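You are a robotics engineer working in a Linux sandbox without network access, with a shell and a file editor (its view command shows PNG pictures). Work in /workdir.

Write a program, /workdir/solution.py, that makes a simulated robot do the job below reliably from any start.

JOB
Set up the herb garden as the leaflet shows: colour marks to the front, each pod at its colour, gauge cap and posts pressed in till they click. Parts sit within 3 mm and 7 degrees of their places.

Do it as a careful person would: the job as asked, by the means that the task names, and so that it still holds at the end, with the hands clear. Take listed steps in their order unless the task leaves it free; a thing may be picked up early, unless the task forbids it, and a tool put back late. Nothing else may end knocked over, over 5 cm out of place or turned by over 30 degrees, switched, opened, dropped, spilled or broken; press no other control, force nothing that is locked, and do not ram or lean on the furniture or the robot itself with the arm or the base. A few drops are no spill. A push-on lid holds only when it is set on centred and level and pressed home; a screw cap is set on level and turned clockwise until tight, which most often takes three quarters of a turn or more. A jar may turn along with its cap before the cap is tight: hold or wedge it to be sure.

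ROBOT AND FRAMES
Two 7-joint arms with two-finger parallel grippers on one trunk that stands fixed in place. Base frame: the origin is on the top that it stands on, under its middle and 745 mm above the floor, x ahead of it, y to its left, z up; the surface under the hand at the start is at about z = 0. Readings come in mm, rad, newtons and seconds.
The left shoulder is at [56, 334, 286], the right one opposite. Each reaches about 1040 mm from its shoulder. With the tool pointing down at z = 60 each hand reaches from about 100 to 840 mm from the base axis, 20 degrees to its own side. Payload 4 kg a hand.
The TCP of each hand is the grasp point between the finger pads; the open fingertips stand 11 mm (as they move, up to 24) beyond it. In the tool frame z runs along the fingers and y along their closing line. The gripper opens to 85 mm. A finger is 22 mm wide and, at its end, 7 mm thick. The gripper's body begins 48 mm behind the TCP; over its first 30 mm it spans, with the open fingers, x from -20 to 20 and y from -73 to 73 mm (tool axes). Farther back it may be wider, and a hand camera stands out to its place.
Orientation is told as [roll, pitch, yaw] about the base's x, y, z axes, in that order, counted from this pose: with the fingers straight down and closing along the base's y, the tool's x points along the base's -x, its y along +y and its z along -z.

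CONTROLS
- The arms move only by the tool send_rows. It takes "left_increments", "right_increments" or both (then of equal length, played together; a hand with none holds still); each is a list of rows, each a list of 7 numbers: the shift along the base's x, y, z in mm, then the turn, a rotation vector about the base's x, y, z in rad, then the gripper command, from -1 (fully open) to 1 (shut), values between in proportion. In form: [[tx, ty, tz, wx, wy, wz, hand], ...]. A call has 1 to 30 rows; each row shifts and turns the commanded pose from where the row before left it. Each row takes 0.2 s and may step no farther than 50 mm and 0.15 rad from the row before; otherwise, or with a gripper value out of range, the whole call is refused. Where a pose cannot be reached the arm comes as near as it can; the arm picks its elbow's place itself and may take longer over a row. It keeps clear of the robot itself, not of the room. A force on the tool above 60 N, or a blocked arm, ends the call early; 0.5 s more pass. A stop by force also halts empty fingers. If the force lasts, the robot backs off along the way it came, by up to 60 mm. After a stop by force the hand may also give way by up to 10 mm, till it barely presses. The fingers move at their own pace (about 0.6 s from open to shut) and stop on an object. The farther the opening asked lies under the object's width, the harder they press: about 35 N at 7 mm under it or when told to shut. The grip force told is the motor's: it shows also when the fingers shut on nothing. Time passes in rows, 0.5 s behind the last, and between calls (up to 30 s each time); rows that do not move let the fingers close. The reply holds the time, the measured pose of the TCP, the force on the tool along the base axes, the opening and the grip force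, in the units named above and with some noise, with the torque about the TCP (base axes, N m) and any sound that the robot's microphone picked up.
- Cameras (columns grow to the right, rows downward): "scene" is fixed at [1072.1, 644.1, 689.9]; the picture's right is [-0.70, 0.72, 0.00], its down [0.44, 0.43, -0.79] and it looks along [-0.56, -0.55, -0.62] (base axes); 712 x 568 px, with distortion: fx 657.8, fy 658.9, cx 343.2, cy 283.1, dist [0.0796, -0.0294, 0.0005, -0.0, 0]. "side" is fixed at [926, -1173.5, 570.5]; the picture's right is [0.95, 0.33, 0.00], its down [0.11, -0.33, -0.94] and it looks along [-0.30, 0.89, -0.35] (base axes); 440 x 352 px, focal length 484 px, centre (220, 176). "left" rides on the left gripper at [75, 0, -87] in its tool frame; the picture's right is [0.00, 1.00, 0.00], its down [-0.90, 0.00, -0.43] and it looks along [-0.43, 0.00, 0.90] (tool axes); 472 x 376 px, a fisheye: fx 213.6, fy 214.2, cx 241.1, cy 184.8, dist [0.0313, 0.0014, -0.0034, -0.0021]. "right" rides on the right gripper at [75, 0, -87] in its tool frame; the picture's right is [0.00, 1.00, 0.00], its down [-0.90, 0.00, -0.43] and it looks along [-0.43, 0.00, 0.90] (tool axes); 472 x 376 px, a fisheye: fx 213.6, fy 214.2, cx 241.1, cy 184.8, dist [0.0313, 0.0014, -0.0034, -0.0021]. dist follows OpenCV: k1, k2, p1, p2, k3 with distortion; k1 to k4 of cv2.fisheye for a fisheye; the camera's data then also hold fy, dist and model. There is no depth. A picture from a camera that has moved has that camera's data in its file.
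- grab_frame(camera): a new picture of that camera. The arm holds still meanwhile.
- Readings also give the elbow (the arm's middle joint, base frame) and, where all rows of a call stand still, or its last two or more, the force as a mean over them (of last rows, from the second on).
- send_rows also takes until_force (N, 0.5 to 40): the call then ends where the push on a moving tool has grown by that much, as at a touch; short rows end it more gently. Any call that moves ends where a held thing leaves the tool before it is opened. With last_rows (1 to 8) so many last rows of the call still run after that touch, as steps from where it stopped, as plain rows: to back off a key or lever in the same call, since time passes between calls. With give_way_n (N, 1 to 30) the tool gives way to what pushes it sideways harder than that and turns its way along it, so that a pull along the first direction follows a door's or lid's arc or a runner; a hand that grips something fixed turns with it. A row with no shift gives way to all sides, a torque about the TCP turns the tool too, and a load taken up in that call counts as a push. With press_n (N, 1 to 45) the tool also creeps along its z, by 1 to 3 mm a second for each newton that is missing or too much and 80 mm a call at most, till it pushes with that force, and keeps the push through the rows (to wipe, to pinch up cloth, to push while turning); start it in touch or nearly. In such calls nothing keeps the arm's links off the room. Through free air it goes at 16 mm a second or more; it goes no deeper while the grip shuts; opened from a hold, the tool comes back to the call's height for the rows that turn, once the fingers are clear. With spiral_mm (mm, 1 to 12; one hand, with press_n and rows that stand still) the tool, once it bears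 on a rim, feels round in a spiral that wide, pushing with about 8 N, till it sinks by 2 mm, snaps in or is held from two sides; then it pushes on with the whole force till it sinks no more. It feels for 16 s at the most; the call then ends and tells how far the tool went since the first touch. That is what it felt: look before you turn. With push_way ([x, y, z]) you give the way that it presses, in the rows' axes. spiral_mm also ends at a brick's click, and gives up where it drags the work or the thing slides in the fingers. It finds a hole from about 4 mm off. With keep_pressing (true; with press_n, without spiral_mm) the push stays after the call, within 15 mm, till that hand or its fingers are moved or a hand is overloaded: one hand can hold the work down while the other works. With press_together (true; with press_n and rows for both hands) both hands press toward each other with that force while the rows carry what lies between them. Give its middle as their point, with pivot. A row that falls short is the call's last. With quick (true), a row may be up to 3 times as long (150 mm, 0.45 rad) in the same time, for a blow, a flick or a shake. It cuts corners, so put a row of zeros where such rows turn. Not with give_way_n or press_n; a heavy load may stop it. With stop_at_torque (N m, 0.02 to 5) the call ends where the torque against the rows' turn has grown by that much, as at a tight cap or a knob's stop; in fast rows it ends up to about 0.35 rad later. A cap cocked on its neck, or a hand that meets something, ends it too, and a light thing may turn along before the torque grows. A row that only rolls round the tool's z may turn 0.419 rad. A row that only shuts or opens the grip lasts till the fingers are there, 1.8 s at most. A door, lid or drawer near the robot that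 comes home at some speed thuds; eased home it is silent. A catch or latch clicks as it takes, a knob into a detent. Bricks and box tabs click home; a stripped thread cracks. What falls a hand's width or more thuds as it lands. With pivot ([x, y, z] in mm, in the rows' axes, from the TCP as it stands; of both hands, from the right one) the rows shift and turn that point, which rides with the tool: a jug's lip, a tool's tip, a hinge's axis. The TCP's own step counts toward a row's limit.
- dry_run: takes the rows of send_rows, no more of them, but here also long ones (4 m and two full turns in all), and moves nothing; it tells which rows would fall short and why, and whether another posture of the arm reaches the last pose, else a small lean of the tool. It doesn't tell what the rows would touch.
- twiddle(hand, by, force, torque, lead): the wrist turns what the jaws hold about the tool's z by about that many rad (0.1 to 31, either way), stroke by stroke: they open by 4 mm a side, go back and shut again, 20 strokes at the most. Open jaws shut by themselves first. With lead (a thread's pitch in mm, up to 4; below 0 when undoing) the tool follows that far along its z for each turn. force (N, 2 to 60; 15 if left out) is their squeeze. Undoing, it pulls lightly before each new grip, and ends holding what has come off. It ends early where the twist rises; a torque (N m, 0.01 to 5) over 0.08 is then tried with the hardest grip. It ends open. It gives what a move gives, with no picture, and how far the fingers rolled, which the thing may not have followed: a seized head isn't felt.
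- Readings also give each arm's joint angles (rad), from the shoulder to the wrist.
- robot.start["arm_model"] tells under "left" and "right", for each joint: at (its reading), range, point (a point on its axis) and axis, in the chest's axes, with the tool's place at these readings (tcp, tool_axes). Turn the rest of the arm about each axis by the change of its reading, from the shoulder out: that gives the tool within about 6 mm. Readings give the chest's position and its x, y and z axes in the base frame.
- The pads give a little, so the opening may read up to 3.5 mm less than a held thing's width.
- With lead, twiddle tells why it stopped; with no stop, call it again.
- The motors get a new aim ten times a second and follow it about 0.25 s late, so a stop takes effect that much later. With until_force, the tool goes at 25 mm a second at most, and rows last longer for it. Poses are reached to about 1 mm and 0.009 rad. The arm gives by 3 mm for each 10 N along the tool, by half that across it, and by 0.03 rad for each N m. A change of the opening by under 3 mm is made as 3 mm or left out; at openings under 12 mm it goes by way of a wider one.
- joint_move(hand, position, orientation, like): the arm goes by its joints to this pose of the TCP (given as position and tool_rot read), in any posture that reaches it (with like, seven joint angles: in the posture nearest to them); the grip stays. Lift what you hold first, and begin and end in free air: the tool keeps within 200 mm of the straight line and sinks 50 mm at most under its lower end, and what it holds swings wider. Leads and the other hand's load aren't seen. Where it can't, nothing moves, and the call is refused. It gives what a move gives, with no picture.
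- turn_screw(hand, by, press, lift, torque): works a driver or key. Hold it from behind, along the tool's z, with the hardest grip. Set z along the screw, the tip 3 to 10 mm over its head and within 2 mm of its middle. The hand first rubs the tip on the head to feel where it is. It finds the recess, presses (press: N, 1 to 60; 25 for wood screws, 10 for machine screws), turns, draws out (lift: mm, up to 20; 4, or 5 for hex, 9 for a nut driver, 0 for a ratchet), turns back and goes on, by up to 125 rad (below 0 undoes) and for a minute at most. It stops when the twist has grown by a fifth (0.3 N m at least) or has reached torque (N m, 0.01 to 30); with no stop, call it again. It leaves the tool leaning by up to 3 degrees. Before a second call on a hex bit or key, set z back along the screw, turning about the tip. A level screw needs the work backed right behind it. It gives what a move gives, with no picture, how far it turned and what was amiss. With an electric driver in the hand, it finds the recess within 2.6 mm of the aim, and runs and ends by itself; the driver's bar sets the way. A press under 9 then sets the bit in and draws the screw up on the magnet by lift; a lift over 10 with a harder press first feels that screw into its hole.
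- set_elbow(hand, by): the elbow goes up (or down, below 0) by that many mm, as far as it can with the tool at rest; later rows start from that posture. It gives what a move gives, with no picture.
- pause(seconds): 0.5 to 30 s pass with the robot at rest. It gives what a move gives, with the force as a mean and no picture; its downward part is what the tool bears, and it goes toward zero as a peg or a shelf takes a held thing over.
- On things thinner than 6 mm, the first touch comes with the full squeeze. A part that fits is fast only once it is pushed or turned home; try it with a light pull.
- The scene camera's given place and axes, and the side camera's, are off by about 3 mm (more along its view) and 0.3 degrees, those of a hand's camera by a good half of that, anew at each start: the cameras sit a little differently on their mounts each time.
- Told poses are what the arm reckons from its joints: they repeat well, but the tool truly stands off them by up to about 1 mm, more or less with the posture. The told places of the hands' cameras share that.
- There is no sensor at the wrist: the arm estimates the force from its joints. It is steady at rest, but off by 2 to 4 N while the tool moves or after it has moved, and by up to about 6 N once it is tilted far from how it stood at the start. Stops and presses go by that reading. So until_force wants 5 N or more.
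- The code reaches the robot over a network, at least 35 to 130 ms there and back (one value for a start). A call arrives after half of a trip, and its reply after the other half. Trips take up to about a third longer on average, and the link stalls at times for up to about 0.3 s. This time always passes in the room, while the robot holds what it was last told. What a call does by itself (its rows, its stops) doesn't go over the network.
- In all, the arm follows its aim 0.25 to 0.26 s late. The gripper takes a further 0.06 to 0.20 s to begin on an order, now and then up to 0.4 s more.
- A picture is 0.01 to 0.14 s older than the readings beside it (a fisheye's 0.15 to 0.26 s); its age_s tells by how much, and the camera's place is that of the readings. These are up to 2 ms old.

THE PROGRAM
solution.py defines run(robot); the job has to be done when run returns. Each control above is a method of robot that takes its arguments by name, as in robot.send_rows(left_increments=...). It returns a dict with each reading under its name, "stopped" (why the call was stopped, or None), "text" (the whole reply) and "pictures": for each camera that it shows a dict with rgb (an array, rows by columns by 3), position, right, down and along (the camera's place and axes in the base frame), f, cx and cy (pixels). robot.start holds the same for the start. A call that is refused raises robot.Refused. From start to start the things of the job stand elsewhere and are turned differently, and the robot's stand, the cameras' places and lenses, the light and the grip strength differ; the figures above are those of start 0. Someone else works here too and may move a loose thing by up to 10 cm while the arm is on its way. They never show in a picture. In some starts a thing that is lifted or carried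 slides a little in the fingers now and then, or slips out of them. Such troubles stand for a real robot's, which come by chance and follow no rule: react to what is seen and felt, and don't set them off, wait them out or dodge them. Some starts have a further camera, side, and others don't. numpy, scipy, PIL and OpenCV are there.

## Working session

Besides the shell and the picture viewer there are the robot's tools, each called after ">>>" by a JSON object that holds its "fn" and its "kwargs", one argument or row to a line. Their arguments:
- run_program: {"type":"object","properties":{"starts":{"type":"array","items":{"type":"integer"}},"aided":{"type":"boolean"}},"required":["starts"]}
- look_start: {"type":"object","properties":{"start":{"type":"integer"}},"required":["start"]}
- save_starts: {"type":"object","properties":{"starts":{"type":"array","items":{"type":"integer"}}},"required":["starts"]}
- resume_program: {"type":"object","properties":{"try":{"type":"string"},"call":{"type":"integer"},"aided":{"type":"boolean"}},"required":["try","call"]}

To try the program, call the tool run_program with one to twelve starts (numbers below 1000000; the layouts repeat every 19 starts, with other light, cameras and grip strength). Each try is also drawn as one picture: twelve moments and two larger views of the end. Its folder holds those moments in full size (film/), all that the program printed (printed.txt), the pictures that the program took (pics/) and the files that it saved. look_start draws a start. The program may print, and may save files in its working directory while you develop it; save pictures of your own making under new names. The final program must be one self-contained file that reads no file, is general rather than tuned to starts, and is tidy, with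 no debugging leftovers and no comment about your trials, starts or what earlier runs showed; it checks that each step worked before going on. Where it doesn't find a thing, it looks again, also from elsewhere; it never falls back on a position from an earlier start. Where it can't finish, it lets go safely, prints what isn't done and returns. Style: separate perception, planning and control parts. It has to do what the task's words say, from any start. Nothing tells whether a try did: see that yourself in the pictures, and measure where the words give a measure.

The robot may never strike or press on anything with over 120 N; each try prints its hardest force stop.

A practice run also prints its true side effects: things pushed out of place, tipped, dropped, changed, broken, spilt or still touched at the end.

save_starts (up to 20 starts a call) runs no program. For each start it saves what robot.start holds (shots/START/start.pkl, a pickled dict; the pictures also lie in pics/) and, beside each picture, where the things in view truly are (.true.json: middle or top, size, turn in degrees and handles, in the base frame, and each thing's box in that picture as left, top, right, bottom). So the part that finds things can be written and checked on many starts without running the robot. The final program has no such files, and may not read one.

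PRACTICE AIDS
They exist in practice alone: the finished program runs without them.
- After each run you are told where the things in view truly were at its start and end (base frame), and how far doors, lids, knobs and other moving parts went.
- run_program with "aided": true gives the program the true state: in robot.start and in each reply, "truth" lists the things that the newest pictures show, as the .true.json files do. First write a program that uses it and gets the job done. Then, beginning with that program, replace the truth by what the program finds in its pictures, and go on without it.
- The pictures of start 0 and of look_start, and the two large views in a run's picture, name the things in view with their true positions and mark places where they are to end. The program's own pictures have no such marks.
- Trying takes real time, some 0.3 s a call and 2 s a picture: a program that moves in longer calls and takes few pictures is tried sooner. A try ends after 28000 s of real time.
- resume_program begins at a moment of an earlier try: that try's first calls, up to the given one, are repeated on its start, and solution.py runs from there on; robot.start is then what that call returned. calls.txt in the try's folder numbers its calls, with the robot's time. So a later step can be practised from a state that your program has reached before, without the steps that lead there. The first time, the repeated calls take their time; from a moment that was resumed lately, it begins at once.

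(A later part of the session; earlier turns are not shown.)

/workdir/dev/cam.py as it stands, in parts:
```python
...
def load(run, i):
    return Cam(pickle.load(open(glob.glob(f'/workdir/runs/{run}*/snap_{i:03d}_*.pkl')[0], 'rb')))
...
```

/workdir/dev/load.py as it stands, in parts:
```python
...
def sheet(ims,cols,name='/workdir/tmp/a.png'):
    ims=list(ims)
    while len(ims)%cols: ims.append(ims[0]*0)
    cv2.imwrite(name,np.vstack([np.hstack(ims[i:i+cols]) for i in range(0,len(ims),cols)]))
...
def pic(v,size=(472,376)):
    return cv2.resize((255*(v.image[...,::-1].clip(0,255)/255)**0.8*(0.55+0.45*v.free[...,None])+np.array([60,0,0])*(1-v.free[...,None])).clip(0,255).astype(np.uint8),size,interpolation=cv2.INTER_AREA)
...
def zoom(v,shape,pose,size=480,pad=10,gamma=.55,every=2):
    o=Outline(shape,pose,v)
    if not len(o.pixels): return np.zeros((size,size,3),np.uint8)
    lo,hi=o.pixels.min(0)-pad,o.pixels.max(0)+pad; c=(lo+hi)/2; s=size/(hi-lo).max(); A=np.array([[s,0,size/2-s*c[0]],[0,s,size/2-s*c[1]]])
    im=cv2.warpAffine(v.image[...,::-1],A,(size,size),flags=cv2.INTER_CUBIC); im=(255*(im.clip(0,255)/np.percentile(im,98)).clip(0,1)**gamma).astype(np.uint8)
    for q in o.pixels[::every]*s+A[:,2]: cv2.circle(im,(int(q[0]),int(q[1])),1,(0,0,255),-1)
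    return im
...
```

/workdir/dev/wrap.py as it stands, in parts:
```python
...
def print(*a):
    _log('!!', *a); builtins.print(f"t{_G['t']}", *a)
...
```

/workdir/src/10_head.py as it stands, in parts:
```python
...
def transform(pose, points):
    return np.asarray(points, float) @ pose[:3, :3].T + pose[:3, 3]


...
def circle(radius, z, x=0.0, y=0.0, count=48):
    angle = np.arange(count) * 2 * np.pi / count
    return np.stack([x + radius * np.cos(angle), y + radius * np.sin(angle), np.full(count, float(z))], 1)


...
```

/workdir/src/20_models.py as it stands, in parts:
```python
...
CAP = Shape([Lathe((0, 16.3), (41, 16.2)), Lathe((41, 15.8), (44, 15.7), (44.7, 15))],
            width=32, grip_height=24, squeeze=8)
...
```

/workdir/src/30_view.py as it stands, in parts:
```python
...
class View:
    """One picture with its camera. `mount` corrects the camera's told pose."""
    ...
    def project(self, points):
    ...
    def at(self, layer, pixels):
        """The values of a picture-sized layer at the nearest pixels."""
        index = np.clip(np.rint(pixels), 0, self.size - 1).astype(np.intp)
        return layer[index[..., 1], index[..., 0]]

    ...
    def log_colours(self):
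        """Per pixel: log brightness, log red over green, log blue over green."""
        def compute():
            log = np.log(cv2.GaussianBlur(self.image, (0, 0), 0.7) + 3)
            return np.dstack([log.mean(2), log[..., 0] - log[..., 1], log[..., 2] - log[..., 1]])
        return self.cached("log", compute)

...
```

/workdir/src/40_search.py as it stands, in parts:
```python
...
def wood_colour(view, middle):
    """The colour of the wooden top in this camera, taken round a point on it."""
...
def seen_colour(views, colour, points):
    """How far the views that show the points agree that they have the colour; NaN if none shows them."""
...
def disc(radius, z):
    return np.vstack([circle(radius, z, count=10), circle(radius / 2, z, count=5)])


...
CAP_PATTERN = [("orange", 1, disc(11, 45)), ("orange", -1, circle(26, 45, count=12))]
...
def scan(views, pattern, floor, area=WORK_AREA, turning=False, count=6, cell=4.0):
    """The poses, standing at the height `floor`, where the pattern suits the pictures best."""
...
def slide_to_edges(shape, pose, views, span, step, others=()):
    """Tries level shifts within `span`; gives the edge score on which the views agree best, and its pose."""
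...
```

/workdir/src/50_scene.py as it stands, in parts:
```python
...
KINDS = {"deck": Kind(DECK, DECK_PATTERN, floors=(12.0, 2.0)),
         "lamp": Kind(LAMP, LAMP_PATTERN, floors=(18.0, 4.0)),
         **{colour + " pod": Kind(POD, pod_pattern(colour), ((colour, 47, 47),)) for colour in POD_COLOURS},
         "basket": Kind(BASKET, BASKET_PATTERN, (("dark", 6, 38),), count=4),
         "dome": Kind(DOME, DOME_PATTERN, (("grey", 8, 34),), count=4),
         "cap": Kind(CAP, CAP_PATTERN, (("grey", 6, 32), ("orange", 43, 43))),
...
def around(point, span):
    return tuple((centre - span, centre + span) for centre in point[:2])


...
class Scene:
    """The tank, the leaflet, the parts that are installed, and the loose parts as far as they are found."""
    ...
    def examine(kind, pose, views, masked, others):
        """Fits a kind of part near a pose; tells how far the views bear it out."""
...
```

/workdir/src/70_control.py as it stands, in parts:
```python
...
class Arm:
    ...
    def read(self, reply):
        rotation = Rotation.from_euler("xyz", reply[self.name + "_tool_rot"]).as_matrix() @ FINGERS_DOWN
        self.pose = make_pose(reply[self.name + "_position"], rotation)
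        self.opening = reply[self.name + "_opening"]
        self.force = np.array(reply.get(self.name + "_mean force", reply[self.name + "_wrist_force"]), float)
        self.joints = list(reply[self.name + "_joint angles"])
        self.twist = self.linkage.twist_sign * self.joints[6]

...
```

>>> {"fn": "run_program", "kwargs": {
  "starts": [1000,1001,1002,1003,1004,1005,1006,1007,1008,1009,1010,1011]
}}

```text
start 1000: the program ran to its end; ended at 587 s after 467 calls; force stops 0; side effects: none; picture: runs/023_start1000/film.png
truly, at the start (base frame, mm): herb garden tank middle [527.0, -27.0, 35.0], turned 144.0 degrees; planting deck middle [467.0, -398.0, 24.0], turned 178.0 degrees; level float middle [389.0, 323.0, 51.0], turned 94.0 degrees; pod basket middle [650.0, 265.0, 27.0], turned 94.0 degrees; basil pod middle [518.0, 331.0, 31.0], turned 94.0 degrees; pod dome middle [640.0, 414.0, 26.0], turned 94.0 degrees; pod basket middle [587.0, 261.0, 27.0], turned 94.0 degrees; chive pod middle [645.0, 340.0, 31.0], turned 94.0 degrees; pod dome middle [577.0, 410.0, 26.0], turned 94.0 degrees; pod basket middle [523.0, 256.0, 27.0], turned 94.0 degrees; dill pod middle [454.0, 327.0, 31.0], turned 94.0 degrees; pod dome middle [513.0, 406.0, 26.0], turned 94.0 degrees; pod basket middle [459.0, 252.0, 27.0], turned 94.0 degrees; chilli pod middle [582.0, 335.0, 31.0], turned 94.0 degrees; pod dome middle [449.0, 402.0, 26.0], turned 94.0 degrees; grow lamp middle [500.0, -284.0, 28.0], turned 178.0 degrees
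truly, at the end (base frame, mm): herb garden tank middle [527.0, -28.0, 35.0], turned 145.0 degrees; planting deck middle [527.0, -28.0, 74.0], turned 145.0 degrees; level float middle [527.0, -28.0, 53.0], turned 58.0 degrees; pod basket middle [612.0, -88.0, 61.0], turned 59.0 degrees; basil pod middle [611.0, -88.0, 68.0], turned 59.0 degrees; pod dome middle [612.0, -88.0, 92.0], turned 38.0 degrees; pod basket middle [564.0, -55.0, 61.0], turned 60.0 degrees; chive pod middle [564.0, -54.0, 68.0], turned 61.0 degrees; pod dome middle [564.0, -55.0, 92.0], turned 43.0 degrees; pod basket middle [489.0, 0.0, 61.0], turned 59.0 degrees; dill pod middle [490.0, 0.0, 68.0], turned 59.0 degrees; pod dome middle [489.0, 0.0, 92.0], turned 42.0 degrees; pod basket middle [442.0, 32.0, 61.0], turned 88.0 degrees; chilli pod middle [441.0, 33.0, 68.0], turned 58.0 degrees; pod dome middle [442.0, 32.0, 92.0], turned 104.0 degrees; grow lamp middle [527.0, -29.0, 225.0], turned 144.0 degrees
The herb garden is set up.

start 1001: the program ran to its end; ended at 747 s after 582 calls; force stops 0; side effects: none; picture: runs/023_start1001/film.png
truly, at the start (base frame, mm): herb garden tank middle [535.0, -106.0, 35.0], turned 84.0 degrees; planting deck middle [483.0, -500.0, 24.0], turned -177.0 degrees; level float middle [388.0, 245.0, 51.0], turned 90.0 degrees; pod basket middle [645.0, 170.0, 27.0], turned 90.0 degrees; basil pod middle [517.0, 245.0, 31.0], turned 90.0 degrees; pod dome middle [645.0, 320.0, 26.0], turned 90.0 degrees; pod basket middle [581.0, 170.0, 27.0], turned 90.0 degrees; chive pod middle [645.0, 245.0, 31.0], turned 90.0 degrees; pod dome middle [581.0, 320.0, 26.0], turned 90.0 degrees; pod basket middle [517.0, 170.0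, 27.0], turned 90.0 degrees; dill pod middle [453.0, 245.0, 31.0], turned 90.0 degrees; pod dome middle [517.0, 320.0, 26.0], turned 90.0 degrees; pod basket middle [439.0, 148.0, 27.0], turned 11.0 degrees; chilli pod middle [581.0, 245.0, 31.0], turned 90.0 degrees; pod dome middle [444.0, 301.0, 26.0], turned 102.0 degrees; grow lamp middle [407.0, -392.0, 28.0], turned -3.0 degrees
truly, at the end (base frame, mm): herb garden tank middle [532.0, -107.0, 35.0], turned 84.0 degrees; planting deck middle [532.0, -107.0, 74.0], turned 84.0 degrees; level float middle [532.0, -106.0, 53.0], turned 54.0 degrees; pod basket middle [537.0, -60.0, 61.0], turned 26.0 degrees; basil pod middle [521.0, -210.0, 68.0], turned 54.0 degrees; pod dome middle [521.0, -210.0, 92.0], turned 37.0 degrees; pod basket middle [544.0, -5.0, 61.0], turned 68.0 degrees; chive pod middle [527.0, -154.0, 68.0], turned 23.0 degrees; pod dome middle [527.0, -153.0, 92.0], turned 24.0 degrees; pod basket middle [521.0, -210.0, 61.0], turned 58.0 degrees; dill pod middle [538.0, -60.0, 68.0], turned 70.0 degrees; pod dome middle [537.0, -60.0, 92.0], turned 4.0 degrees; pod basket middle [527.0, -153.0, 61.0], turned -10.0 degrees; chilli pod middle [545.0, -4.0, 68.0], turned 68.0 degrees; pod dome middle [544.0, -5.0, 92.0], turned 79.0 degrees; grow lamp middle [531.0, -107.0, 225.0], turned 84.0 degrees
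The herb garden is set up.

start 1002: the program ran to its end; ended at 624 s after 478 calls; force stops 0; side effects: none; picture: runs/023_start1002/film.png
truly, at the start (base frame, mm): herb garden tank middle [526.0, -20.0, 35.0], turned 12.0 degrees; planting deck middle [482.0, -393.0, 24.0], turned 179.0 degrees; level float middle [400.0, 342.0, 51.0], turned 86.0 degrees; pod basket middle [651.0, 250.0, 27.0], turned 86.0 degrees; basil pod middle [528.0, 333.0, 31.0], turned 86.0 degrees; pod dome middle [661.0, 400.0, 26.0], turned 86.0 degrees; pod basket middle [587.0, 254.0, 27.0], turned 86.0 degrees; chive pod middle [656.0, 325.0, 31.0], turned 86.0 degrees; pod dome middle [597.0, 404.0, 26.0], turned 86.0 degrees; pod basket middle [523.0, 259.0, 27.0], turned 86.0 degrees; dill pod middle [464.0, 338.0, 31.0], turned 86.0 degrees; pod dome middle [533.0, 408.0, 26.0], turned 86.0 degrees; pod basket middle [452.0, 272.0, 27.0], turned -179.0 degrees; chilli pod middle [592.0, 329.0, 31.0], turned 86.0 degrees; pod dome middle [466.0, 433.0, 26.0], turned -171.0 degrees; grow lamp middle [512.0, -278.0, 28.0], turned 179.0 degrees
truly, at the end (base frame, mm): herb garden tank middle [516.0, -21.0, 35.0], turned 11.0 degrees; planting deck middle [516.0, -21.0, 74.0], turned 11.0 degrees; level float middle [516.0, -21.0, 53.0], turned 52.0 degrees; pod basket middle [562.0, -12.0, 61.0], turned 54.0 degrees; basil pod middle [415.0, -40.0, 68.0], turned 55.0 degrees; pod dome middle [414.0, -41.0, 92.0], turned 71.0 degrees; pod basket middle [470.0, -29.0, 61.0], turned 67.0 degrees; chive pod middle [469.0, -30.0, 68.0], turned 67.0 degrees; pod dome middle [470.0, -29.0, 92.0], turned 85.0 degrees; pod basket middle [414.0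, -41.0, 61.0], turned 54.0 degrees; dill pod middle [562.0, -11.0, 68.0], turned 38.0 degrees; pod dome middle [562.0, -12.0, 92.0], turned 81.0 degrees; pod basket middle [618.0, -1.0, 61.0], turned 150.0 degrees; chilli pod middle [617.0, 0.0, 68.0], turned 55.0 degrees; pod dome middle [618.0, -1.0, 92.0], turned 136.0 degrees; grow lamp middle [516.0, -21.0, 225.0], turned -169.0 degrees
Setback: the cap is not where it was.
The herb garden is set up.

start 1003: the program ran to its end; ended at 672 s after 515 calls; force stops 0; side effects: none; picture: runs/023_start1003/film.png
truly, at the start (base frame, mm): herb garden tank middle [552.0, 26.0, 35.0], turned 94.0 degrees; planting deck middle [479.0, -385.0, 24.0], turned -179.0 degrees; level float middle [393.0, 339.0, 51.0], turned 91.0 degrees; pod basket middle [651.0, 266.0, 27.0], turned 91.0 degrees; basil pod middle [522.0, 340.0, 31.0], turned 91.0 degrees; pod dome middle [650.0, 416.0, 26.0], turned 91.0 degrees; pod basket middle [587.0, 266.0, 27.0], turned 91.0 degrees; chive pod middle [650.0, 341.0, 31.0], turned 91.0 degrees; pod dome middle [586.0, 416.0, 26.0], turned 91.0 degrees; pod basket middle [523.0, 265.0, 27.0], turned 91.0 degrees; dill pod middle [458.0, 339.0, 31.0], turned 91.0 degrees; pod dome middle [522.0, 415.0, 26.0], turned 91.0 degrees; pod basket middle [459.0, 264.0, 27.0], turned 91.0 degrees; chilli pod middle [586.0, 341.0, 31.0], turned 91.0 degrees; pod dome middle [458.0, 414.0, 26.0], turned 91.0 degrees; grow lamp middle [505.0, -270.0, 28.0], turned -179.0 degrees
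truly, at the end (base frame, mm): herb garden tank middle [542.0, 2.0, 35.0], turned 94.0 degrees; planting deck middle [542.0, 2.0, 74.0], turned 94.0 degrees; level float middle [541.0, 2.0, 53.0], turned 62.0 degrees; pod basket middle [549.0, -102.0, 61.0], turned 54.0 degrees; basil pod middle [549.0, -101.0, 68.0], turned 52.0 degrees; pod dome middle [549.0, -103.0, 92.0], turned 31.0 degrees; pod basket middle [545.0, -45.0, 61.0], turned 35.0 degrees; chive pod middle [545.0, -44.0, 68.0], turned 35.0 degrees; pod dome middle [545.0, -45.0, 92.0], turned 17.0 degrees; pod basket middle [539.0, 49.0, 61.0], turned 35.0 degrees; dill pod middle [540.0, 49.0, 68.0], turned 64.0 degrees; pod dome middle [539.0, 49.0, 92.0], turned 16.0 degrees; pod basket middle [535.0, 106.0, 61.0], turned 65.0 degrees; chilli pod middle [534.0, 105.0, 68.0], turned 64.0 degrees; pod dome middle [535.0, 106.0, 92.0], turned 49.0 degrees; grow lamp middle [542.0, 2.0, 225.0], turned -86.0 degrees
Setback: the cap does not go in.
The herb garden is set up.

start 1004: the program ran to its end; ended at 575 s after 459 calls; force stops 0; side effects: none; picture: runs/023_start1004/film.png
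truly, at the start (base frame, mm): herb garden tank middle [370.0, -380.0, 35.0], turned 135.0 degrees; planting deck middle [88.0, -629.0, 24.0], turned 134.0 degrees; level float middle [523.0, -25.0, 51.0], turned 47.0 degrees; pod basket middle [660.0, -256.0, 27.0], turned 47.0 degrees; basil pod middle [617.0, -113.0, 31.0], turned 47.0 degrees; pod dome middle [762.0, -146.0, 26.0], turned 47.0 degrees; pod basket middle [613.0, -212.0, 27.0], turned 47.0 degrees; chive pod middle [711.0, -201.0, 31.0], turned 47.0 degrees; pod dome middle [715.0, -102.0, 26.0], turned 47.0 degrees; pod basket middle [578.0, -156.0, 27.0], turned -64.0 degrees; dill pod middle [570.0, -70.0, 31.0], turned 47.0 degrees; pod dome middle [668.0, -59.0, 26.0], turned 47.0 degrees; pod basket middle [519.0, -125.0, 27.0], turned 47.0 degrees; chilli pod middle [664.0, -157.0, 31.0], turned 47.0 degrees; pod dome middle [622.0, -15.0, 26.0], turned 47.0 degrees; grow lamp middle [190.0, -569.0, 28.0], turned 134.0 degrees
truly, at the end (base frame, mm): herb garden tank middle [371.0, -383.0, 35.0], turned 135.0 degrees; planting deck middle [371.0, -384.0, 74.0], turned 135.0 degrees; level float middle [372.0, -384.0, 53.0], turned 3.0 degrees; pod basket middle [404.0, -417.0, 61.0], turned 5.0 degrees; basil pod middle [444.0, -457.0, 68.0], turned 18.0 degrees; pod dome middle [298.0, -312.0, 92.0], turned 153.0 degrees; pod basket middle [445.0, -457.0, 61.0], turned 18.0 degrees; chive pod middle [403.0, -418.0, 68.0], turned 19.0 degrees; pod dome middle [338.0, -352.0, 92.0], turned 33.0 degrees; pod basket middle [338.0, -351.0, 61.0], turned -125.0 degrees; dill pod middle [339.0, -352.0, 68.0], turned 15.0 degrees; pod dome middle [445.0, -458.0, 92.0], turned 17.0 degrees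; pod basket middle [297.0, -312.0, 61.0], turned 17.0 degrees; chilli pod middle [296.0, -312.0, 68.0], turned 62.0 degrees; pod dome middle [404.0, -417.0, 92.0], turned -12.0 degrees; grow lamp middle [371.0, -384.0, 225.0], turned 135.0 degrees
The herb garden is set up.

start 1005: the program ran to its end; ended at 578 s after 446 calls; force stops 0; side effects: none; picture: runs/023_start1005/film.png
truly, at the start (base frame, mm): herb garden tank middle [493.0, -17.0, 35.0], turned 49.0 degrees; planting deck middle [481.0, -386.0, 24.0], turned 178.0 degrees; level float middle [393.0, 329.0, 51.0], turned 96.0 degrees; pod basket middle [656.0, 279.0, 27.0], turned 96.0 degrees; basil pod middle [522.0, 341.0, 31.0], turned 96.0 degrees; pod dome middle [642.0, 428.0, 26.0], turned 96.0 degrees; pod basket middle [592.0, 273.0, 27.0], turned 96.0 degrees; chive pod middle [649.0, 354.0, 31.0], turned 96.0 degrees; pod dome middle [578.0, 422.0, 26.0], turned 96.0 degrees; pod basket middle [529.0, 267.0, 27.0], turned 96.0 degrees; dill pod middle [458.0, 335.0, 31.0], turned 96.0 degrees; pod dome middle [514.0, 416.0, 26.0], turned 96.0 degrees; pod basket middle [465.0, 260.0, 27.0], turned 96.0 degrees; chilli pod middle [585.0, 347.0, 31.0], turned 96.0 degrees; pod dome middle [451.0, 410.0, 26.0], turned 96.0 degrees; grow lamp middle [536.0, -247.0, 28.0], turned 5.0 degrees
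truly, at the end (base frame, mm): herb garden tank middle [492.0, -18.0, 35.0], turned 49.0 degrees; planting deck middle [492.0, -18.0, 74.0], turned 49.0 degrees; level float middle [493.0, -17.0, 53.0], turned 55.0 degrees; pod basket middle [461.0, -53.0, 61.0], turned -5.0 degrees; basil pod middle [423.0, -95.0, 68.0], turned 11.0 degrees; pod dome middle [424.0, -96.0, 92.0], turned -7.0 degrees; pod basket middle [522.0, 18.0, 61.0], turned 70.0 degrees; chive pod middle [460.0, -52.0, 68.0], turned -6.0 degrees; pod dome middle [461.0, -53.0, 92.0], turned -21.0 degrees; pod basket middle [423.0, -96.0, 61.0], turned 56.0 degrees; dill pod middle [521.0, 18.0, 68.0], turned 55.0 degrees; pod dome middle [522.0, 18.0, 92.0], turned 115.0 degrees; pod basket middle [559.0, 60.0, 61.0], turned 85.0 degrees; chilli pod middle [559.0, 62.0, 68.0], turned 70.0 degrees; pod dome middle [559.0, 60.0, 92.0], turned 84.0 degrees; grow lamp middle [492.0, -18.0, 225.0], turned 49.0 degrees
The herb garden is set up.

start 1006: the program ran to its end; ended at 577 s after 456 calls; force stops 0; side effects: none; picture: runs/023_start1006/film.png
truly, at the start (base frame, mm): herb garden tank middle [524.0, -35.0, 35.0], turned -161.0 degrees; planting deck middle [488.0, -337.0, 24.0], turned 178.0 degrees; level float middle [397.0, 350.0, 51.0], turned 85.0 degrees; pod basket middle [647.0, 253.0, 27.0], turned 85.0 degrees; basil pod middle [526.0, 339.0, 31.0], turned 85.0 degrees; pod dome middle [659.0, 403.0, 26.0], turned 85.0 degrees; pod basket middle [583.0, 259.0, 27.0], turned 85.0 degrees; chive pod middle [653.0, 328.0, 31.0], turned 85.0 degrees; pod dome middle [596.0, 408.0, 26.0], turned 85.0 degrees; pod basket middle [519.0, 264.0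, 27.0], turned 85.0 degrees; dill pod middle [462.0, 344.0, 31.0], turned 85.0 degrees; pod dome middle [532.0, 413.0, 26.0], turned 85.0 degrees; pod basket middle [451.0, 252.0, 27.0], turned 93.0 degrees; chilli pod middle [589.0, 333.0, 31.0], turned 85.0 degrees; pod dome middle [468.0, 419.0, 26.0], turned 85.0 degrees; grow lamp middle [521.0, -223.0, 28.0], turned 178.0 degrees
truly, at the end (base frame, mm): herb garden tank middle [521.0, -34.0, 35.0], turned -160.0 degrees; planting deck middle [521.0, -34.0, 74.0], turned -160.0 degrees; level float middle [522.0, -34.0, 53.0], turned 45.0 degrees; pod basket middle [619.0, 0.0, 61.0], turned 59.0 degrees; basil pod middle [619.0, 0.0, 68.0], turned 60.0 degrees; pod dome middle [619.0, 0.0, 92.0], turned 75.0 degrees; pod basket middle [565.0, -18.0, 61.0], turned 75.0 degrees; chive pod middle [566.0, -17.0, 68.0], turned 74.0 degrees; pod dome middle [565.0, -18.0, 92.0], turned 92.0 degrees; pod basket middle [477.0, -50.0, 61.0], turned 60.0 degrees; dill pod middle [477.0, -49.0, 68.0], turned 30.0 degrees; pod dome middle [477.0, -50.0, 92.0], turned 89.0 degrees; pod basket middle [423.0, -70.0, 61.0], turned 61.0 degrees; chilli pod middle [422.0, -69.0, 68.0], turned 43.0 degrees; pod dome middle [423.0, -70.0, 92.0], turned 59.0 degrees; grow lamp middle [520.0, -34.0, 225.0], turned -160.0 degrees
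The herb garden is set up.

start 1007: the program ran to its end; ended at 586 s after 448 calls; force stops 0; side effects: none; picture: runs/023_start1007/film.png
truly, at the start (base frame, mm): herb garden tank middle [532.0, -9.0, 35.0], turned -165.0 degrees; planting deck middle [510.0, -363.0, 24.0], turned -176.0 degrees; level float middle [391.0, 339.0, 51.0], turned 93.0 degrees; pod basket middle [651.0, 279.0, 27.0], turned 93.0 degrees; basil pod middle [519.0, 346.0, 31.0], turned 93.0 degrees; pod dome middle [643.0, 428.0, 26.0], turned 93.0 degrees; pod basket middle [588.0, 275.0, 27.0], turned 93.0 degrees; chive pod middle [647.0, 353.0, 31.0], turned 93.0 degrees; pod dome middle [579.0, 425.0, 26.0], turned 93.0 degrees; pod basket middle [524.0, 271.0, 27.0], turned 93.0 degrees; dill pod middle [455.0, 342.0, 31.0], turned 93.0 degrees; pod dome middle [515.0, 421.0, 26.0], turned 93.0 degrees; pod basket middle [460.0, 267.0, 27.0], turned 93.0 degrees; chilli pod middle [583.0, 350.0, 31.0], turned 93.0 degrees; pod dome middle [451.0, 417.0, 26.0], turned 93.0 degrees; grow lamp middle [529.0, -246.0, 28.0], turned -176.0 degrees
truly, at the end (base frame, mm): herb garden tank middle [532.0, -10.0, 35.0], turned -165.0 degrees; planting deck middle [532.0, -9.0, 74.0], turned -165.0 degrees; level float middle [532.0, -10.0, 53.0], turned 63.0 degrees; pod basket middle [632.0, 18.0, 61.0], turned 63.0 degrees; basil pod middle [632.0, 17.0, 68.0], turned 63.0 degrees; pod dome middle [632.0, 18.0, 92.0], turned 62.0 degrees; pod basket middle [576.0, 3.0, 61.0], turned 74.0 degrees; chive pod middle [576.0, 3.0, 68.0], turned 63.0 degrees; pod dome middle [576.0, 3.0, 92.0], turned 74.0 degrees; pod basket middle [486.0, -22.0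, 61.0], turned 78.0 degrees; dill pod middle [486.0, -21.0, 68.0], turned 48.0 degrees; pod dome middle [486.0, -22.0, 92.0], turned 78.0 degrees; pod basket middle [432.0, -36.0, 61.0], turned 48.0 degrees; chilli pod middle [431.0, -36.0, 68.0], turned 48.0 degrees; pod dome middle [432.0, -36.0, 92.0], turned 48.0 degrees; grow lamp middle [531.0, -10.0, 225.0], turned -165.0 degrees
The herb garden is set up.

start 1008: the program ran to its end; ended at 933 s after 864 calls; force stops 0; side effects: none; picture: runs/023_start1008/film.png
truly, at the start (base frame, mm): herb garden tank middle [461.0, -50.0, 35.0], turned 66.0 degrees; planting deck middle [419.0, -448.0, 24.0], turned -176.0 degrees; level float middle [334.0, 298.0, 51.0], turned 91.0 degrees; pod basket middle [592.0, 228.0, 27.0], turned 91.0 degrees; basil pod middle [463.0, 301.0, 31.0], turned 91.0 degrees; pod dome middle [589.0, 378.0, 26.0], turned 91.0 degrees; pod basket middle [528.0, 227.0, 27.0], turned 91.0 degrees; chive pod middle [591.0, 303.0, 31.0], turned 91.0 degrees; pod dome middle [525.0, 377.0, 26.0], turned 91.0 degrees; pod basket middle [464.0, 226.0, 27.0], turned 91.0 degrees; dill pod middle [399.0, 300.0, 31.0], turned 91.0 degrees; pod dome middle [461.0, 376.0, 26.0], turned 91.0 degrees; pod basket middle [400.0, 225.0, 27.0], turned 91.0 degrees; chilli pod middle [527.0, 302.0, 31.0], turned 91.0 degrees; pod dome middle [397.0, 375.0, 26.0], turned 91.0 degrees; grow lamp middle [440.0, -331.0, 28.0], turned -176.0 degrees
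truly, at the end (base frame, mm): herb garden tank middle [459.0, -46.0, 35.0], turned 66.0 degrees; planting deck middle [459.0, -45.0, 74.0], turned 66.0 degrees; level float middle [459.0, -45.0, 53.0], turned 52.0 degrees; pod basket middle [592.0, 228.0, 27.0], turned 91.0 degrees; basil pod middle [463.0, 301.0, 31.0], turned 91.0 degrees; pod dome middle [589.0, 378.0, 26.0], turned 91.0 degrees; pod basket middle [528.0, 227.0, 27.0], turned 91.0 degrees; chive pod middle [591.0, 303.0, 31.0], turned 91.0 degrees; pod dome middle [525.0, 377.0, 26.0], turned 91.0 degrees; pod basket middle [464.0, 226.0, 27.0], turned 91.0 degrees; dill pod middle [399.0, 300.0, 31.0], turned 91.0 degrees; pod dome middle [461.0, 376.0, 26.0], turned 91.0 degrees; pod basket middle [400.0, 225.0, 27.0], turned 91.0 degrees; chilli pod middle [527.0, 302.0, 31.0], turned 91.0 degrees; pod dome middle [397.0, 375.0, 26.0], turned 91.0 degrees; grow lamp middle [440.0, -331.0, 28.0], turned -176.0 degrees
Setback: no cap is to be seen.
Setback: no cap is to be seen.
Setback: no cap is to be seen.
Setback: no cap is to be seen.
Setback: no cap is to be seen.
Setback: no cap is to be seen.
Not done: cap, basket, basket, basket, basket, green pod, purple pod, yellow pod, red pod, dome, dome, dome, dome, post, post, lamp.

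start 1009: the program ran to its end; ended at 598 s after 470 calls; force stops 0; side effects: none; picture: runs/023_start1009/film.png
truly, at the start (base frame, mm): herb garden tank middle [525.0, -80.0, 35.0], turned -89.0 degrees; planting deck middle [494.0, -478.0, 24.0], turned 177.0 degrees; level float middle [394.0, 253.0, 51.0], turned 89.0 degrees; pod basket middle [650.0, 175.0, 27.0], turned 89.0 degrees; basil pod middle [523.0, 251.0, 31.0], turned 89.0 degrees; pod dome middle [652.0, 325.0, 26.0], turned 89.0 degrees; pod basket middle [586.0, 176.0, 27.0], turned 89.0 degrees; chive pod middle [651.0, 250.0, 31.0], turned 89.0 degrees; pod dome middle [588.0, 326.0, 26.0], turned 89.0 degrees; pod basket middle [522.0, 177.0, 27.0], turned 89.0 degrees; dill pod middle [459.0, 252.0, 31.0], turned 89.0 degrees; pod dome middle [524.0, 326.0, 26.0], turned 89.0 degrees; pod basket middle [458.0, 177.0, 27.0], turned 89.0 degrees; chilli pod middle [587.0, 251.0, 31.0], turned 89.0 degrees; pod dome middle [460.0, 327.0, 26.0], turned 89.0 degrees; grow lamp middle [528.0, -365.0, 28.0], turned 177.0 degrees
truly, at the end (base frame, mm): herb garden tank middle [522.0, -78.0, 35.0], turned -89.0 degrees; planting deck middle [522.0, -78.0, 74.0], turned -89.0 degrees; level float middle [522.0, -79.0, 53.0], turned 61.0 degrees; pod basket middle [519.0, 26.0, 61.0], turned 75.0 degrees; basil pod middle [519.0, 26.0, 68.0], turned 46.0 degrees; pod dome middle [519.0, 26.0, 92.0], turned 48.0 degrees; pod basket middle [521.0, -31.0, 61.0], turned 33.0 degrees; chive pod middle [520.0, -31.0, 68.0], turned 33.0 degrees; pod dome middle [520.0, -31.0, 92.0], turned 14.0 degrees; pod basket middle [523.0, -125.0, 61.0], turned 33.0 degrees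; dill pod middle [524.0, -126.0, 68.0], turned 62.0 degrees; pod dome middle [523.0, -125.0, 92.0], turned 15.0 degrees; pod basket middle [525.0, -182.0, 61.0], turned 46.0 degrees; chilli pod middle [525.0, -184.0, 68.0], turned 62.0 degrees; pod dome middle [525.0, -182.0, 92.0], turned 136.0 degrees; grow lamp middle [522.0, -78.0, 225.0], turned -89.0 degrees
The herb garden is set up.

start 1010: the program ran to its end; ended at 585 s after 472 calls; force stops 0; side effects: none; picture: runs/023_start1010/film.png
truly, at the start (base frame, mm): herb garden tank middle [483.0, 21.0, 35.0], turned -78.0 degrees; planting deck middle [505.0, -376.0, 24.0], turned -179.0 degrees; level float middle [402.0, 349.0, 51.0], turned 88.0 degrees; pod basket middle [657.0, 267.0, 27.0], turned 88.0 degrees; basil pod middle [531.0, 346.0, 31.0], turned 88.0 degrees; pod dome middle [661.0, 417.0, 26.0], turned 88.0 degrees; pod basket middle [598.0, 259.0, 27.0], turned 89.0 degrees; chive pod middle [659.0, 342.0, 31.0], turned 88.0 degrees; pod dome middle [598.0, 419.0, 26.0], turned 88.0 degrees; pod basket middle [529.0, 271.0, 27.0], turned 88.0 degrees; dill pod middle [467.0, 347.0, 31.0], turned 88.0 degrees; pod dome middle [534.0, 421.0, 26.0], turned 88.0 degrees; pod basket middle [465.0, 272.0, 27.0], turned 88.0 degrees; chilli pod middle [595.0, 344.0, 31.0], turned 88.0 degrees; pod dome middle [470.0, 422.0, 26.0], turned 88.0 degrees; grow lamp middle [530.0, -261.0, 28.0], turned -179.0 degrees
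truly, at the end (base frame, mm): herb garden tank middle [483.0, 21.0, 35.0], turned -78.0 degrees; planting deck middle [483.0, 21.0, 74.0], turned -78.0 degrees; level float middle [483.0, 22.0, 53.0], turned 56.0 degrees; pod basket middle [492.0, -25.0, 61.0], turned 86.0 degrees; basil pod middle [462.0, 121.0, 68.0], turned 53.0 degrees; pod dome middle [462.0, 122.0, 92.0], turned 46.0 degrees; pod basket middle [462.0, 122.0, 61.0], turned 68.0 degrees; chive pod middle [473.0, 66.0, 68.0], turned 39.0 degrees; pod dome middle [473.0, 66.0, 92.0], turned 24.0 degrees; pod basket middle [473.0, 66.0, 61.0], turned 9.0 degrees; dill pod middle [492.0, -26.0, 68.0], turned 42.0 degrees; pod dome middle [492.0, -25.0, 92.0], turned 24.0 degrees; pod basket middle [505.0, -81.0, 61.0], turned 56.0 degrees; chilli pod middle [504.0, -82.0, 68.0], turned 42.0 degrees; pod dome middle [504.0, -81.0, 92.0], turned -35.0 degrees; grow lamp middle [483.0, 20.0, 225.0], turned -78.0 degrees
Setback: the basket is not where it was.
The herb garden is set up.

start 1011: the program ran to its end; ended at 566 s after 457 calls; force stops 0; side effects: none; picture: runs/023_start1011/film.png
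truly, at the start (base frame, mm): herb garden tank middle [517.0, 72.0, 35.0], turned 23.0 degrees; planting deck middle [495.0, -329.0, 24.0], turned 174.0 degrees; level float middle [392.0, 349.0, 51.0], turned 94.0 degrees; pod basket middle [654.0, 293.0, 27.0], turned 94.0 degrees; basil pod middle [521.0, 358.0, 31.0], turned 94.0 degrees; pod dome middle [643.0, 442.0, 26.0], turned 94.0 degrees; pod basket middle [590.0, 288.0, 27.0], turned 94.0 degrees; chive pod middle [648.0, 367.0, 31.0], turned 94.0 degrees; pod dome middle [579.0, 438.0, 26.0], turned 94.0 degrees; pod basket middle [526.0, 283.0, 27.0], turned 94.0 degrees; dill pod middle [457.0, 353.0, 31.0], turned 94.0 degrees; pod dome middle [515.0, 433.0, 26.0], turned 94.0 degrees; pod basket middle [462.0, 279.0, 27.0], turned 94.0 degrees; chilli pod middle [585.0, 363.0, 31.0], turned 94.0 degrees; pod dome middle [451.0, 428.0, 26.0], turned 94.0 degrees; grow lamp middle [535.0, -217.0, 28.0], turned 174.0 degrees
truly, at the end (base frame, mm): herb garden tank middle [518.0, 69.0, 35.0], turned 22.0 degrees; planting deck middle [518.0, 68.0, 74.0], turned 22.0 degrees; level float middle [518.0, 68.0, 53.0], turned 56.0 degrees; pod basket middle [422.0, 30.0, 61.0], turned 55.0 degrees; basil pod middle [421.0, 30.0, 68.0], turned 70.0 degrees; pod dome middle [422.0, 30.0, 92.0], turned 75.0 degrees; pod basket middle [475.0, 52.0, 61.0], turned 85.0 degrees; chive pod middle [475.0, 53.0, 68.0], turned 71.0 degrees; pod dome middle [475.0, 52.0, 92.0], turned 86.0 degrees; pod basket middle [562.0, 86.0, 61.0], turned 86.0 degrees; dill pod middle [562.0, 86.0, 68.0], turned 41.0 degrees; pod dome middle [562.0, 86.0, 92.0], turned 86.0 degrees; pod basket middle [615.0, 107.0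, 61.0], turned 71.0 degrees; chilli pod middle [615.0, 108.0, 68.0], turned 72.0 degrees; pod dome middle [615.0, 107.0, 92.0], turned 55.0 degrees; grow lamp middle [519.0, 69.0, 225.0], turned -158.0 degrees
The herb garden is set up.
```

```bash
cd /workdir && cp solution.py tmp/solution_v10.py && cp -r src tmp/src_v10 && ls runs/023_start1008 runs/023_start1008/pics | head -30 | tr '\n' ' '; ls runs/023_start1008/pics | wc -l; head -5 runs/023_start1008/calls.txt
```

```text
runs/023_start1008: calls.txt film film.png pics printed.txt solution.py  runs/023_start1008/pics: 000_left.json 000_left.png 000_right.json 000_right.png 000_scene.json 000_scene.png 000_side.json 000_side.png 005_right.json 005_right.png 009_right.json 009_right.png 012_right.json 012_right.png 013_scene.json 013_scene.png 014_side.json 014_side.png 018_right.json 018_right.png 021_right.json 650
1 10.4 s send_rows
2 10.5 s dry_run
3 12.9 s send_rows
4 13.0 s grab_frame
5 13.1 s dry_run
```

View /workdir/runs/023_start1008/film.png

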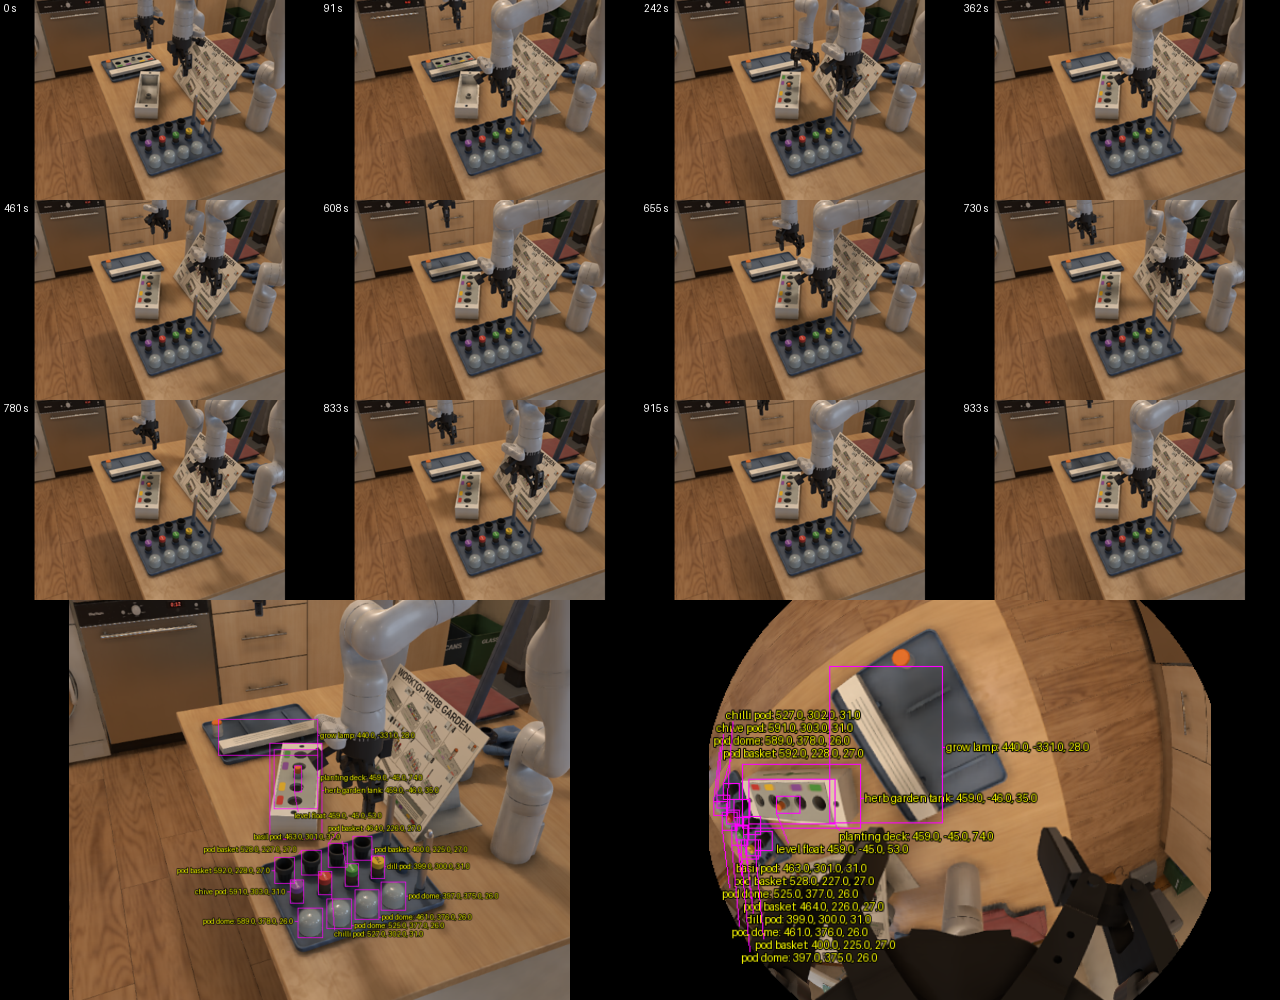

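```bash
cd /workdir && cat runs/023_start1008/pics/018_right.json | head -c 700; echo; ls runs/023_start1008/pics/*.png | head -40 | xargs -n1 basename | tr '\n' ' '; cat >> dev/load.py <<'E'
def P(run,name,wood=None):
    """a view from a try's own picture"""
    from PIL import Image
    d=json.load(open(f'/workdir/runs/{run}/pics/{name}.json')); d['rgb']=np.array(Image.open(f'/workdir/runs/{run}/pics/{name}.png').convert('RGB'))
    v=View(d); v.name=name.split('_')[1]; v.wood=wood_colour(v,[480,0]) if wood is None else wood
    return v
E
```

```text
{"position": [477.9, -538.2, 369.0], "right": [-0.4383, -0.8989, 0.0009], "down": [-0.8098, 0.3953, 0.4334], "along": [-0.39, 0.1892, -0.9011], "f": 213.6, "cx": 241.1, "cy": 184.8, "fy": 214.2, "dist": [0.0313, 0.0014, -0.0034, -0.0021], "model": "fisheye", "age_s": 0.19}
000_left.png 000_right.png 000_scene.png 000_side.png 005_right.png 009_right.png 012_right.png 013_scene.png 014_side.png 018_right.png 021_right.png 023_scene.png 027_left.png 031_left.png 034_left.png 038_left.png 041_left.png 044_left.png 048_left.png 049_scene.png 053_left.png 056_left.png 060_left.png 063_left.png 064_scene.png 067_left.png 071_left.png 074_left.png 078_left.png 079_scene.png 082_left.png 086_left.png 089_left.png 092_left.png 093_scene.png 096_right.png 100_right.png 103_right.png 106_right.png 107_scene.png 
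```

```bash
cd /workdir && cat > tmp/t40.py <<'E'
exec(open('dev/load.py').read())
r='023_start1008'
w={c:P(r,'000_'+c).wood for c in ('right','left','scene','side')}; print(w)
vs=[P(r,n,w[n.split('_')[1]]) for n in ('018_right','021_right','023_scene')]
sc=scan(vs,CAP_PATTERN,4,around([480,-480],270),False,4); print([(round(c,2),p[:3,3]) for c,p in sc])
sc2=scan(vs[:2],CAP_PATTERN,4,around([480,-480],270),False,4); print([(round(c,2),p[:3,3]) for c,p in sc2])
p=(sc2 or sc)[0][1]
sg=Scene.examine(KINDS['cap'],p,vs,vs,[]); print(sg)
for v in vs:
    pts=transform(sg.pose,disc(9,45)); rel=v.at(v.log_colours(),v.project(pts))-v.wood
    print(v.name,np.median(rel,0),np.nanmean(seen_colour([v],'orange',pts)).round(2),np.nanmean(seen_colour([v],'orange',transform(sg.pose,circle(26,45,count=12)))).round(2),round(slide_to_edges(CAP,sg.pose,[v],1,1)[0],2))
sheet([cv2.resize(pic(v),(400,400)) for v in vs]+[zoom(v,CAP,sg.pose,size=400,pad=20) for v in vs],3)
E
python3 tmp/t40.py
```

```text
{'right': array([ 4.67,  0.31, -0.41], dtype=float32), 'left': array([ 4.67,  0.31, -0.42], dtype=float32), 'scene': array([ 4.57,  0.31, -0.44], dtype=float32), 'side': array([ 4.59,  0.27, -0.39], dtype=float32)}
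[(np.float64(0.35), array([ 586., -438.,    4.]))]
[(np.float64(1.0), array([ 586., -438.,    4.]))]
Sighting(pose=array([[   1.  ,   -0.  ,    0.  ,  587.37],
       [  -0.  ,    1.  ,    0.  , -436.17],
       [  -0.  ,   -0.  ,    1.  ,    4.01],
       [   0.  ,    0.  ,    0.  ,    1.  ]]), colour=np.float64(0.30576852377918023), edges=np.float64(0.31849757093879755))
right [-0.02  0.41 -0.63] 1.0 0.0 0.61
right [ 0.    0.37 -0.46] 1.0 0.0 0.63
scene [ 0.08 -0.18  0.32] 0.0 0.17 0.1
```

View /workdir/tmp/a.png

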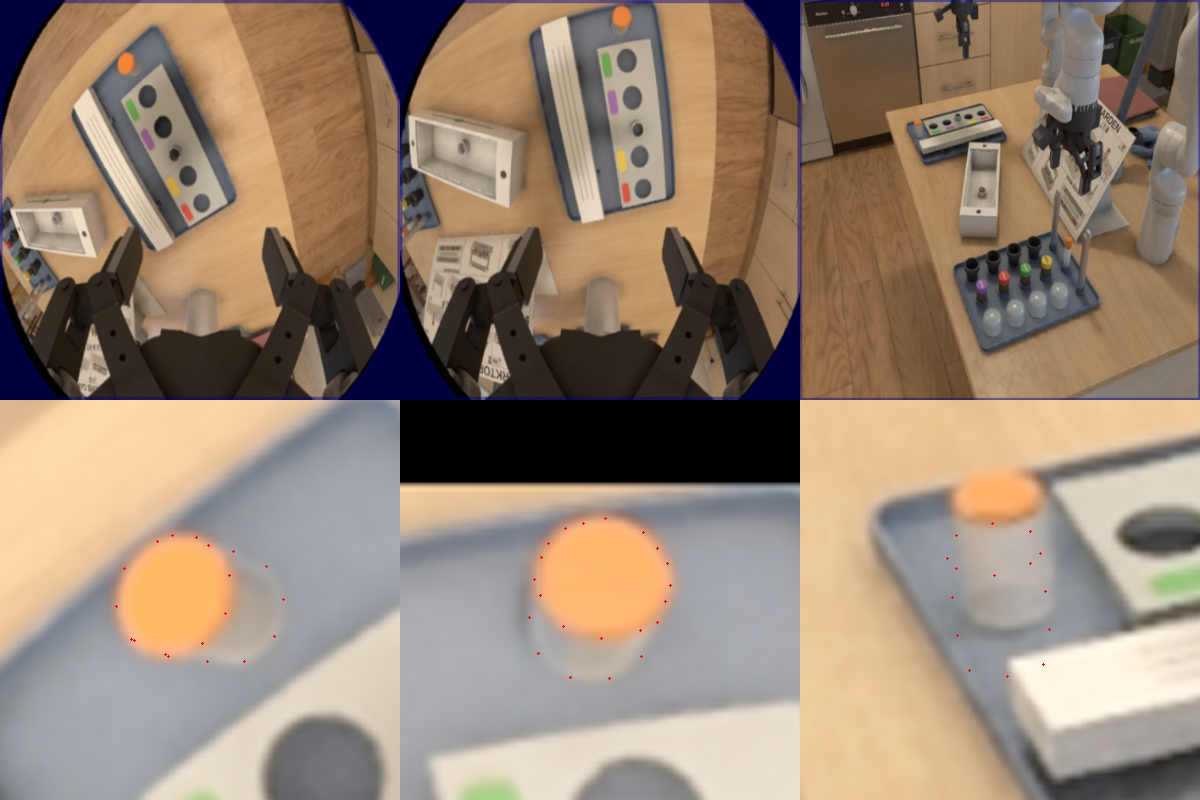

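>>> {"fn": "save_starts", "kwargs": {
  "starts": [1008,1001,1003,100,101,102,103,104,105,106,107,108,109,110,111,112,113,114,115,116]
}}

```text
shots/1008: start.pkl, pics/000_scene.true.json, pics/000_right.true.json, pics/000_left.true.json, pics/000_side.true.json
shots/1001: start.pkl, pics/000_scene.true.json, pics/000_right.true.json, pics/000_left.true.json, pics/000_side.true.json
shots/1003: start.pkl, pics/000_scene.true.json, pics/000_right.true.json, pics/000_left.true.json, pics/000_side.true.json
shots/100: start.pkl, pics/000_scene.true.json, pics/000_right.true.json, pics/000_left.true.json, pics/000_side.true.json
shots/101: start.pkl, pics/000_scene.true.json, pics/000_right.true.json, pics/000_left.true.json, pics/000_side.true.json
shots/102: start.pkl, pics/000_scene.true.json, pics/000_right.true.json, pics/000_left.true.json, pics/000_side.true.json
shots/103: start.pkl, pics/000_scene.true.json, pics/000_right.true.json, pics/000_left.true.json, pics/000_side.true.json
shots/104: start.pkl, pics/000_scene.true.json, pics/000_right.true.json, pics/000_left.true.json, pics/000_side.true.json
shots/105: start.pkl, pics/000_scene.true.json, pics/000_right.true.json, pics/000_left.true.json, pics/000_side.true.json
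shots/106: start.pkl, pics/000_scene.true.json, pics/000_right.true.json, pics/000_left.true.json, pics/000_side.true.json
shots/107: start.pkl, pics/000_scene.true.json, pics/000_right.true.json, pics/000_left.true.json, pics/000_side.true.json
shots/108: start.pkl, pics/000_scene.true.json, pics/000_right.true.json, pics/000_left.true.json, pics/000_side.true.json
shots/109: start.pkl, pics/000_scene.true.json, pics/000_right.true.json, pics/000_left.true.json, pics/000_side.true.json
shots/110: start.pkl, pics/000_scene.true.json, pics/000_right.true.json, pics/000_left.true.json, pics/000_side.true.json
shots/111: start.pkl, pics/000_scene.true.json, pics/000_right.true.json, pics/000_left.true.json, pics/000_side.true.json
shots/112: start.pkl, pics/000_scene.true.json, pics/000_right.true.json, pics/000_left.true.json, pics/000_side.true.json
shots/113: start.pkl, pics/000_scene.true.json, pics/000_right.true.json, pics/000_left.true.json, pics/000_side.true.json
shots/114: start.pkl, pics/000_scene.true.json, pics/000_right.true.json, pics/000_left.true.json, pics/000_side.true.json
shots/115: start.pkl, pics/000_scene.true.json, pics/000_right.true.json, pics/000_left.true.json, pics/000_side.true.json
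shots/116: start.pkl, pics/000_scene.true.json, pics/000_right.true.json, pics/000_left.true.json, pics/000_side.true.json
```

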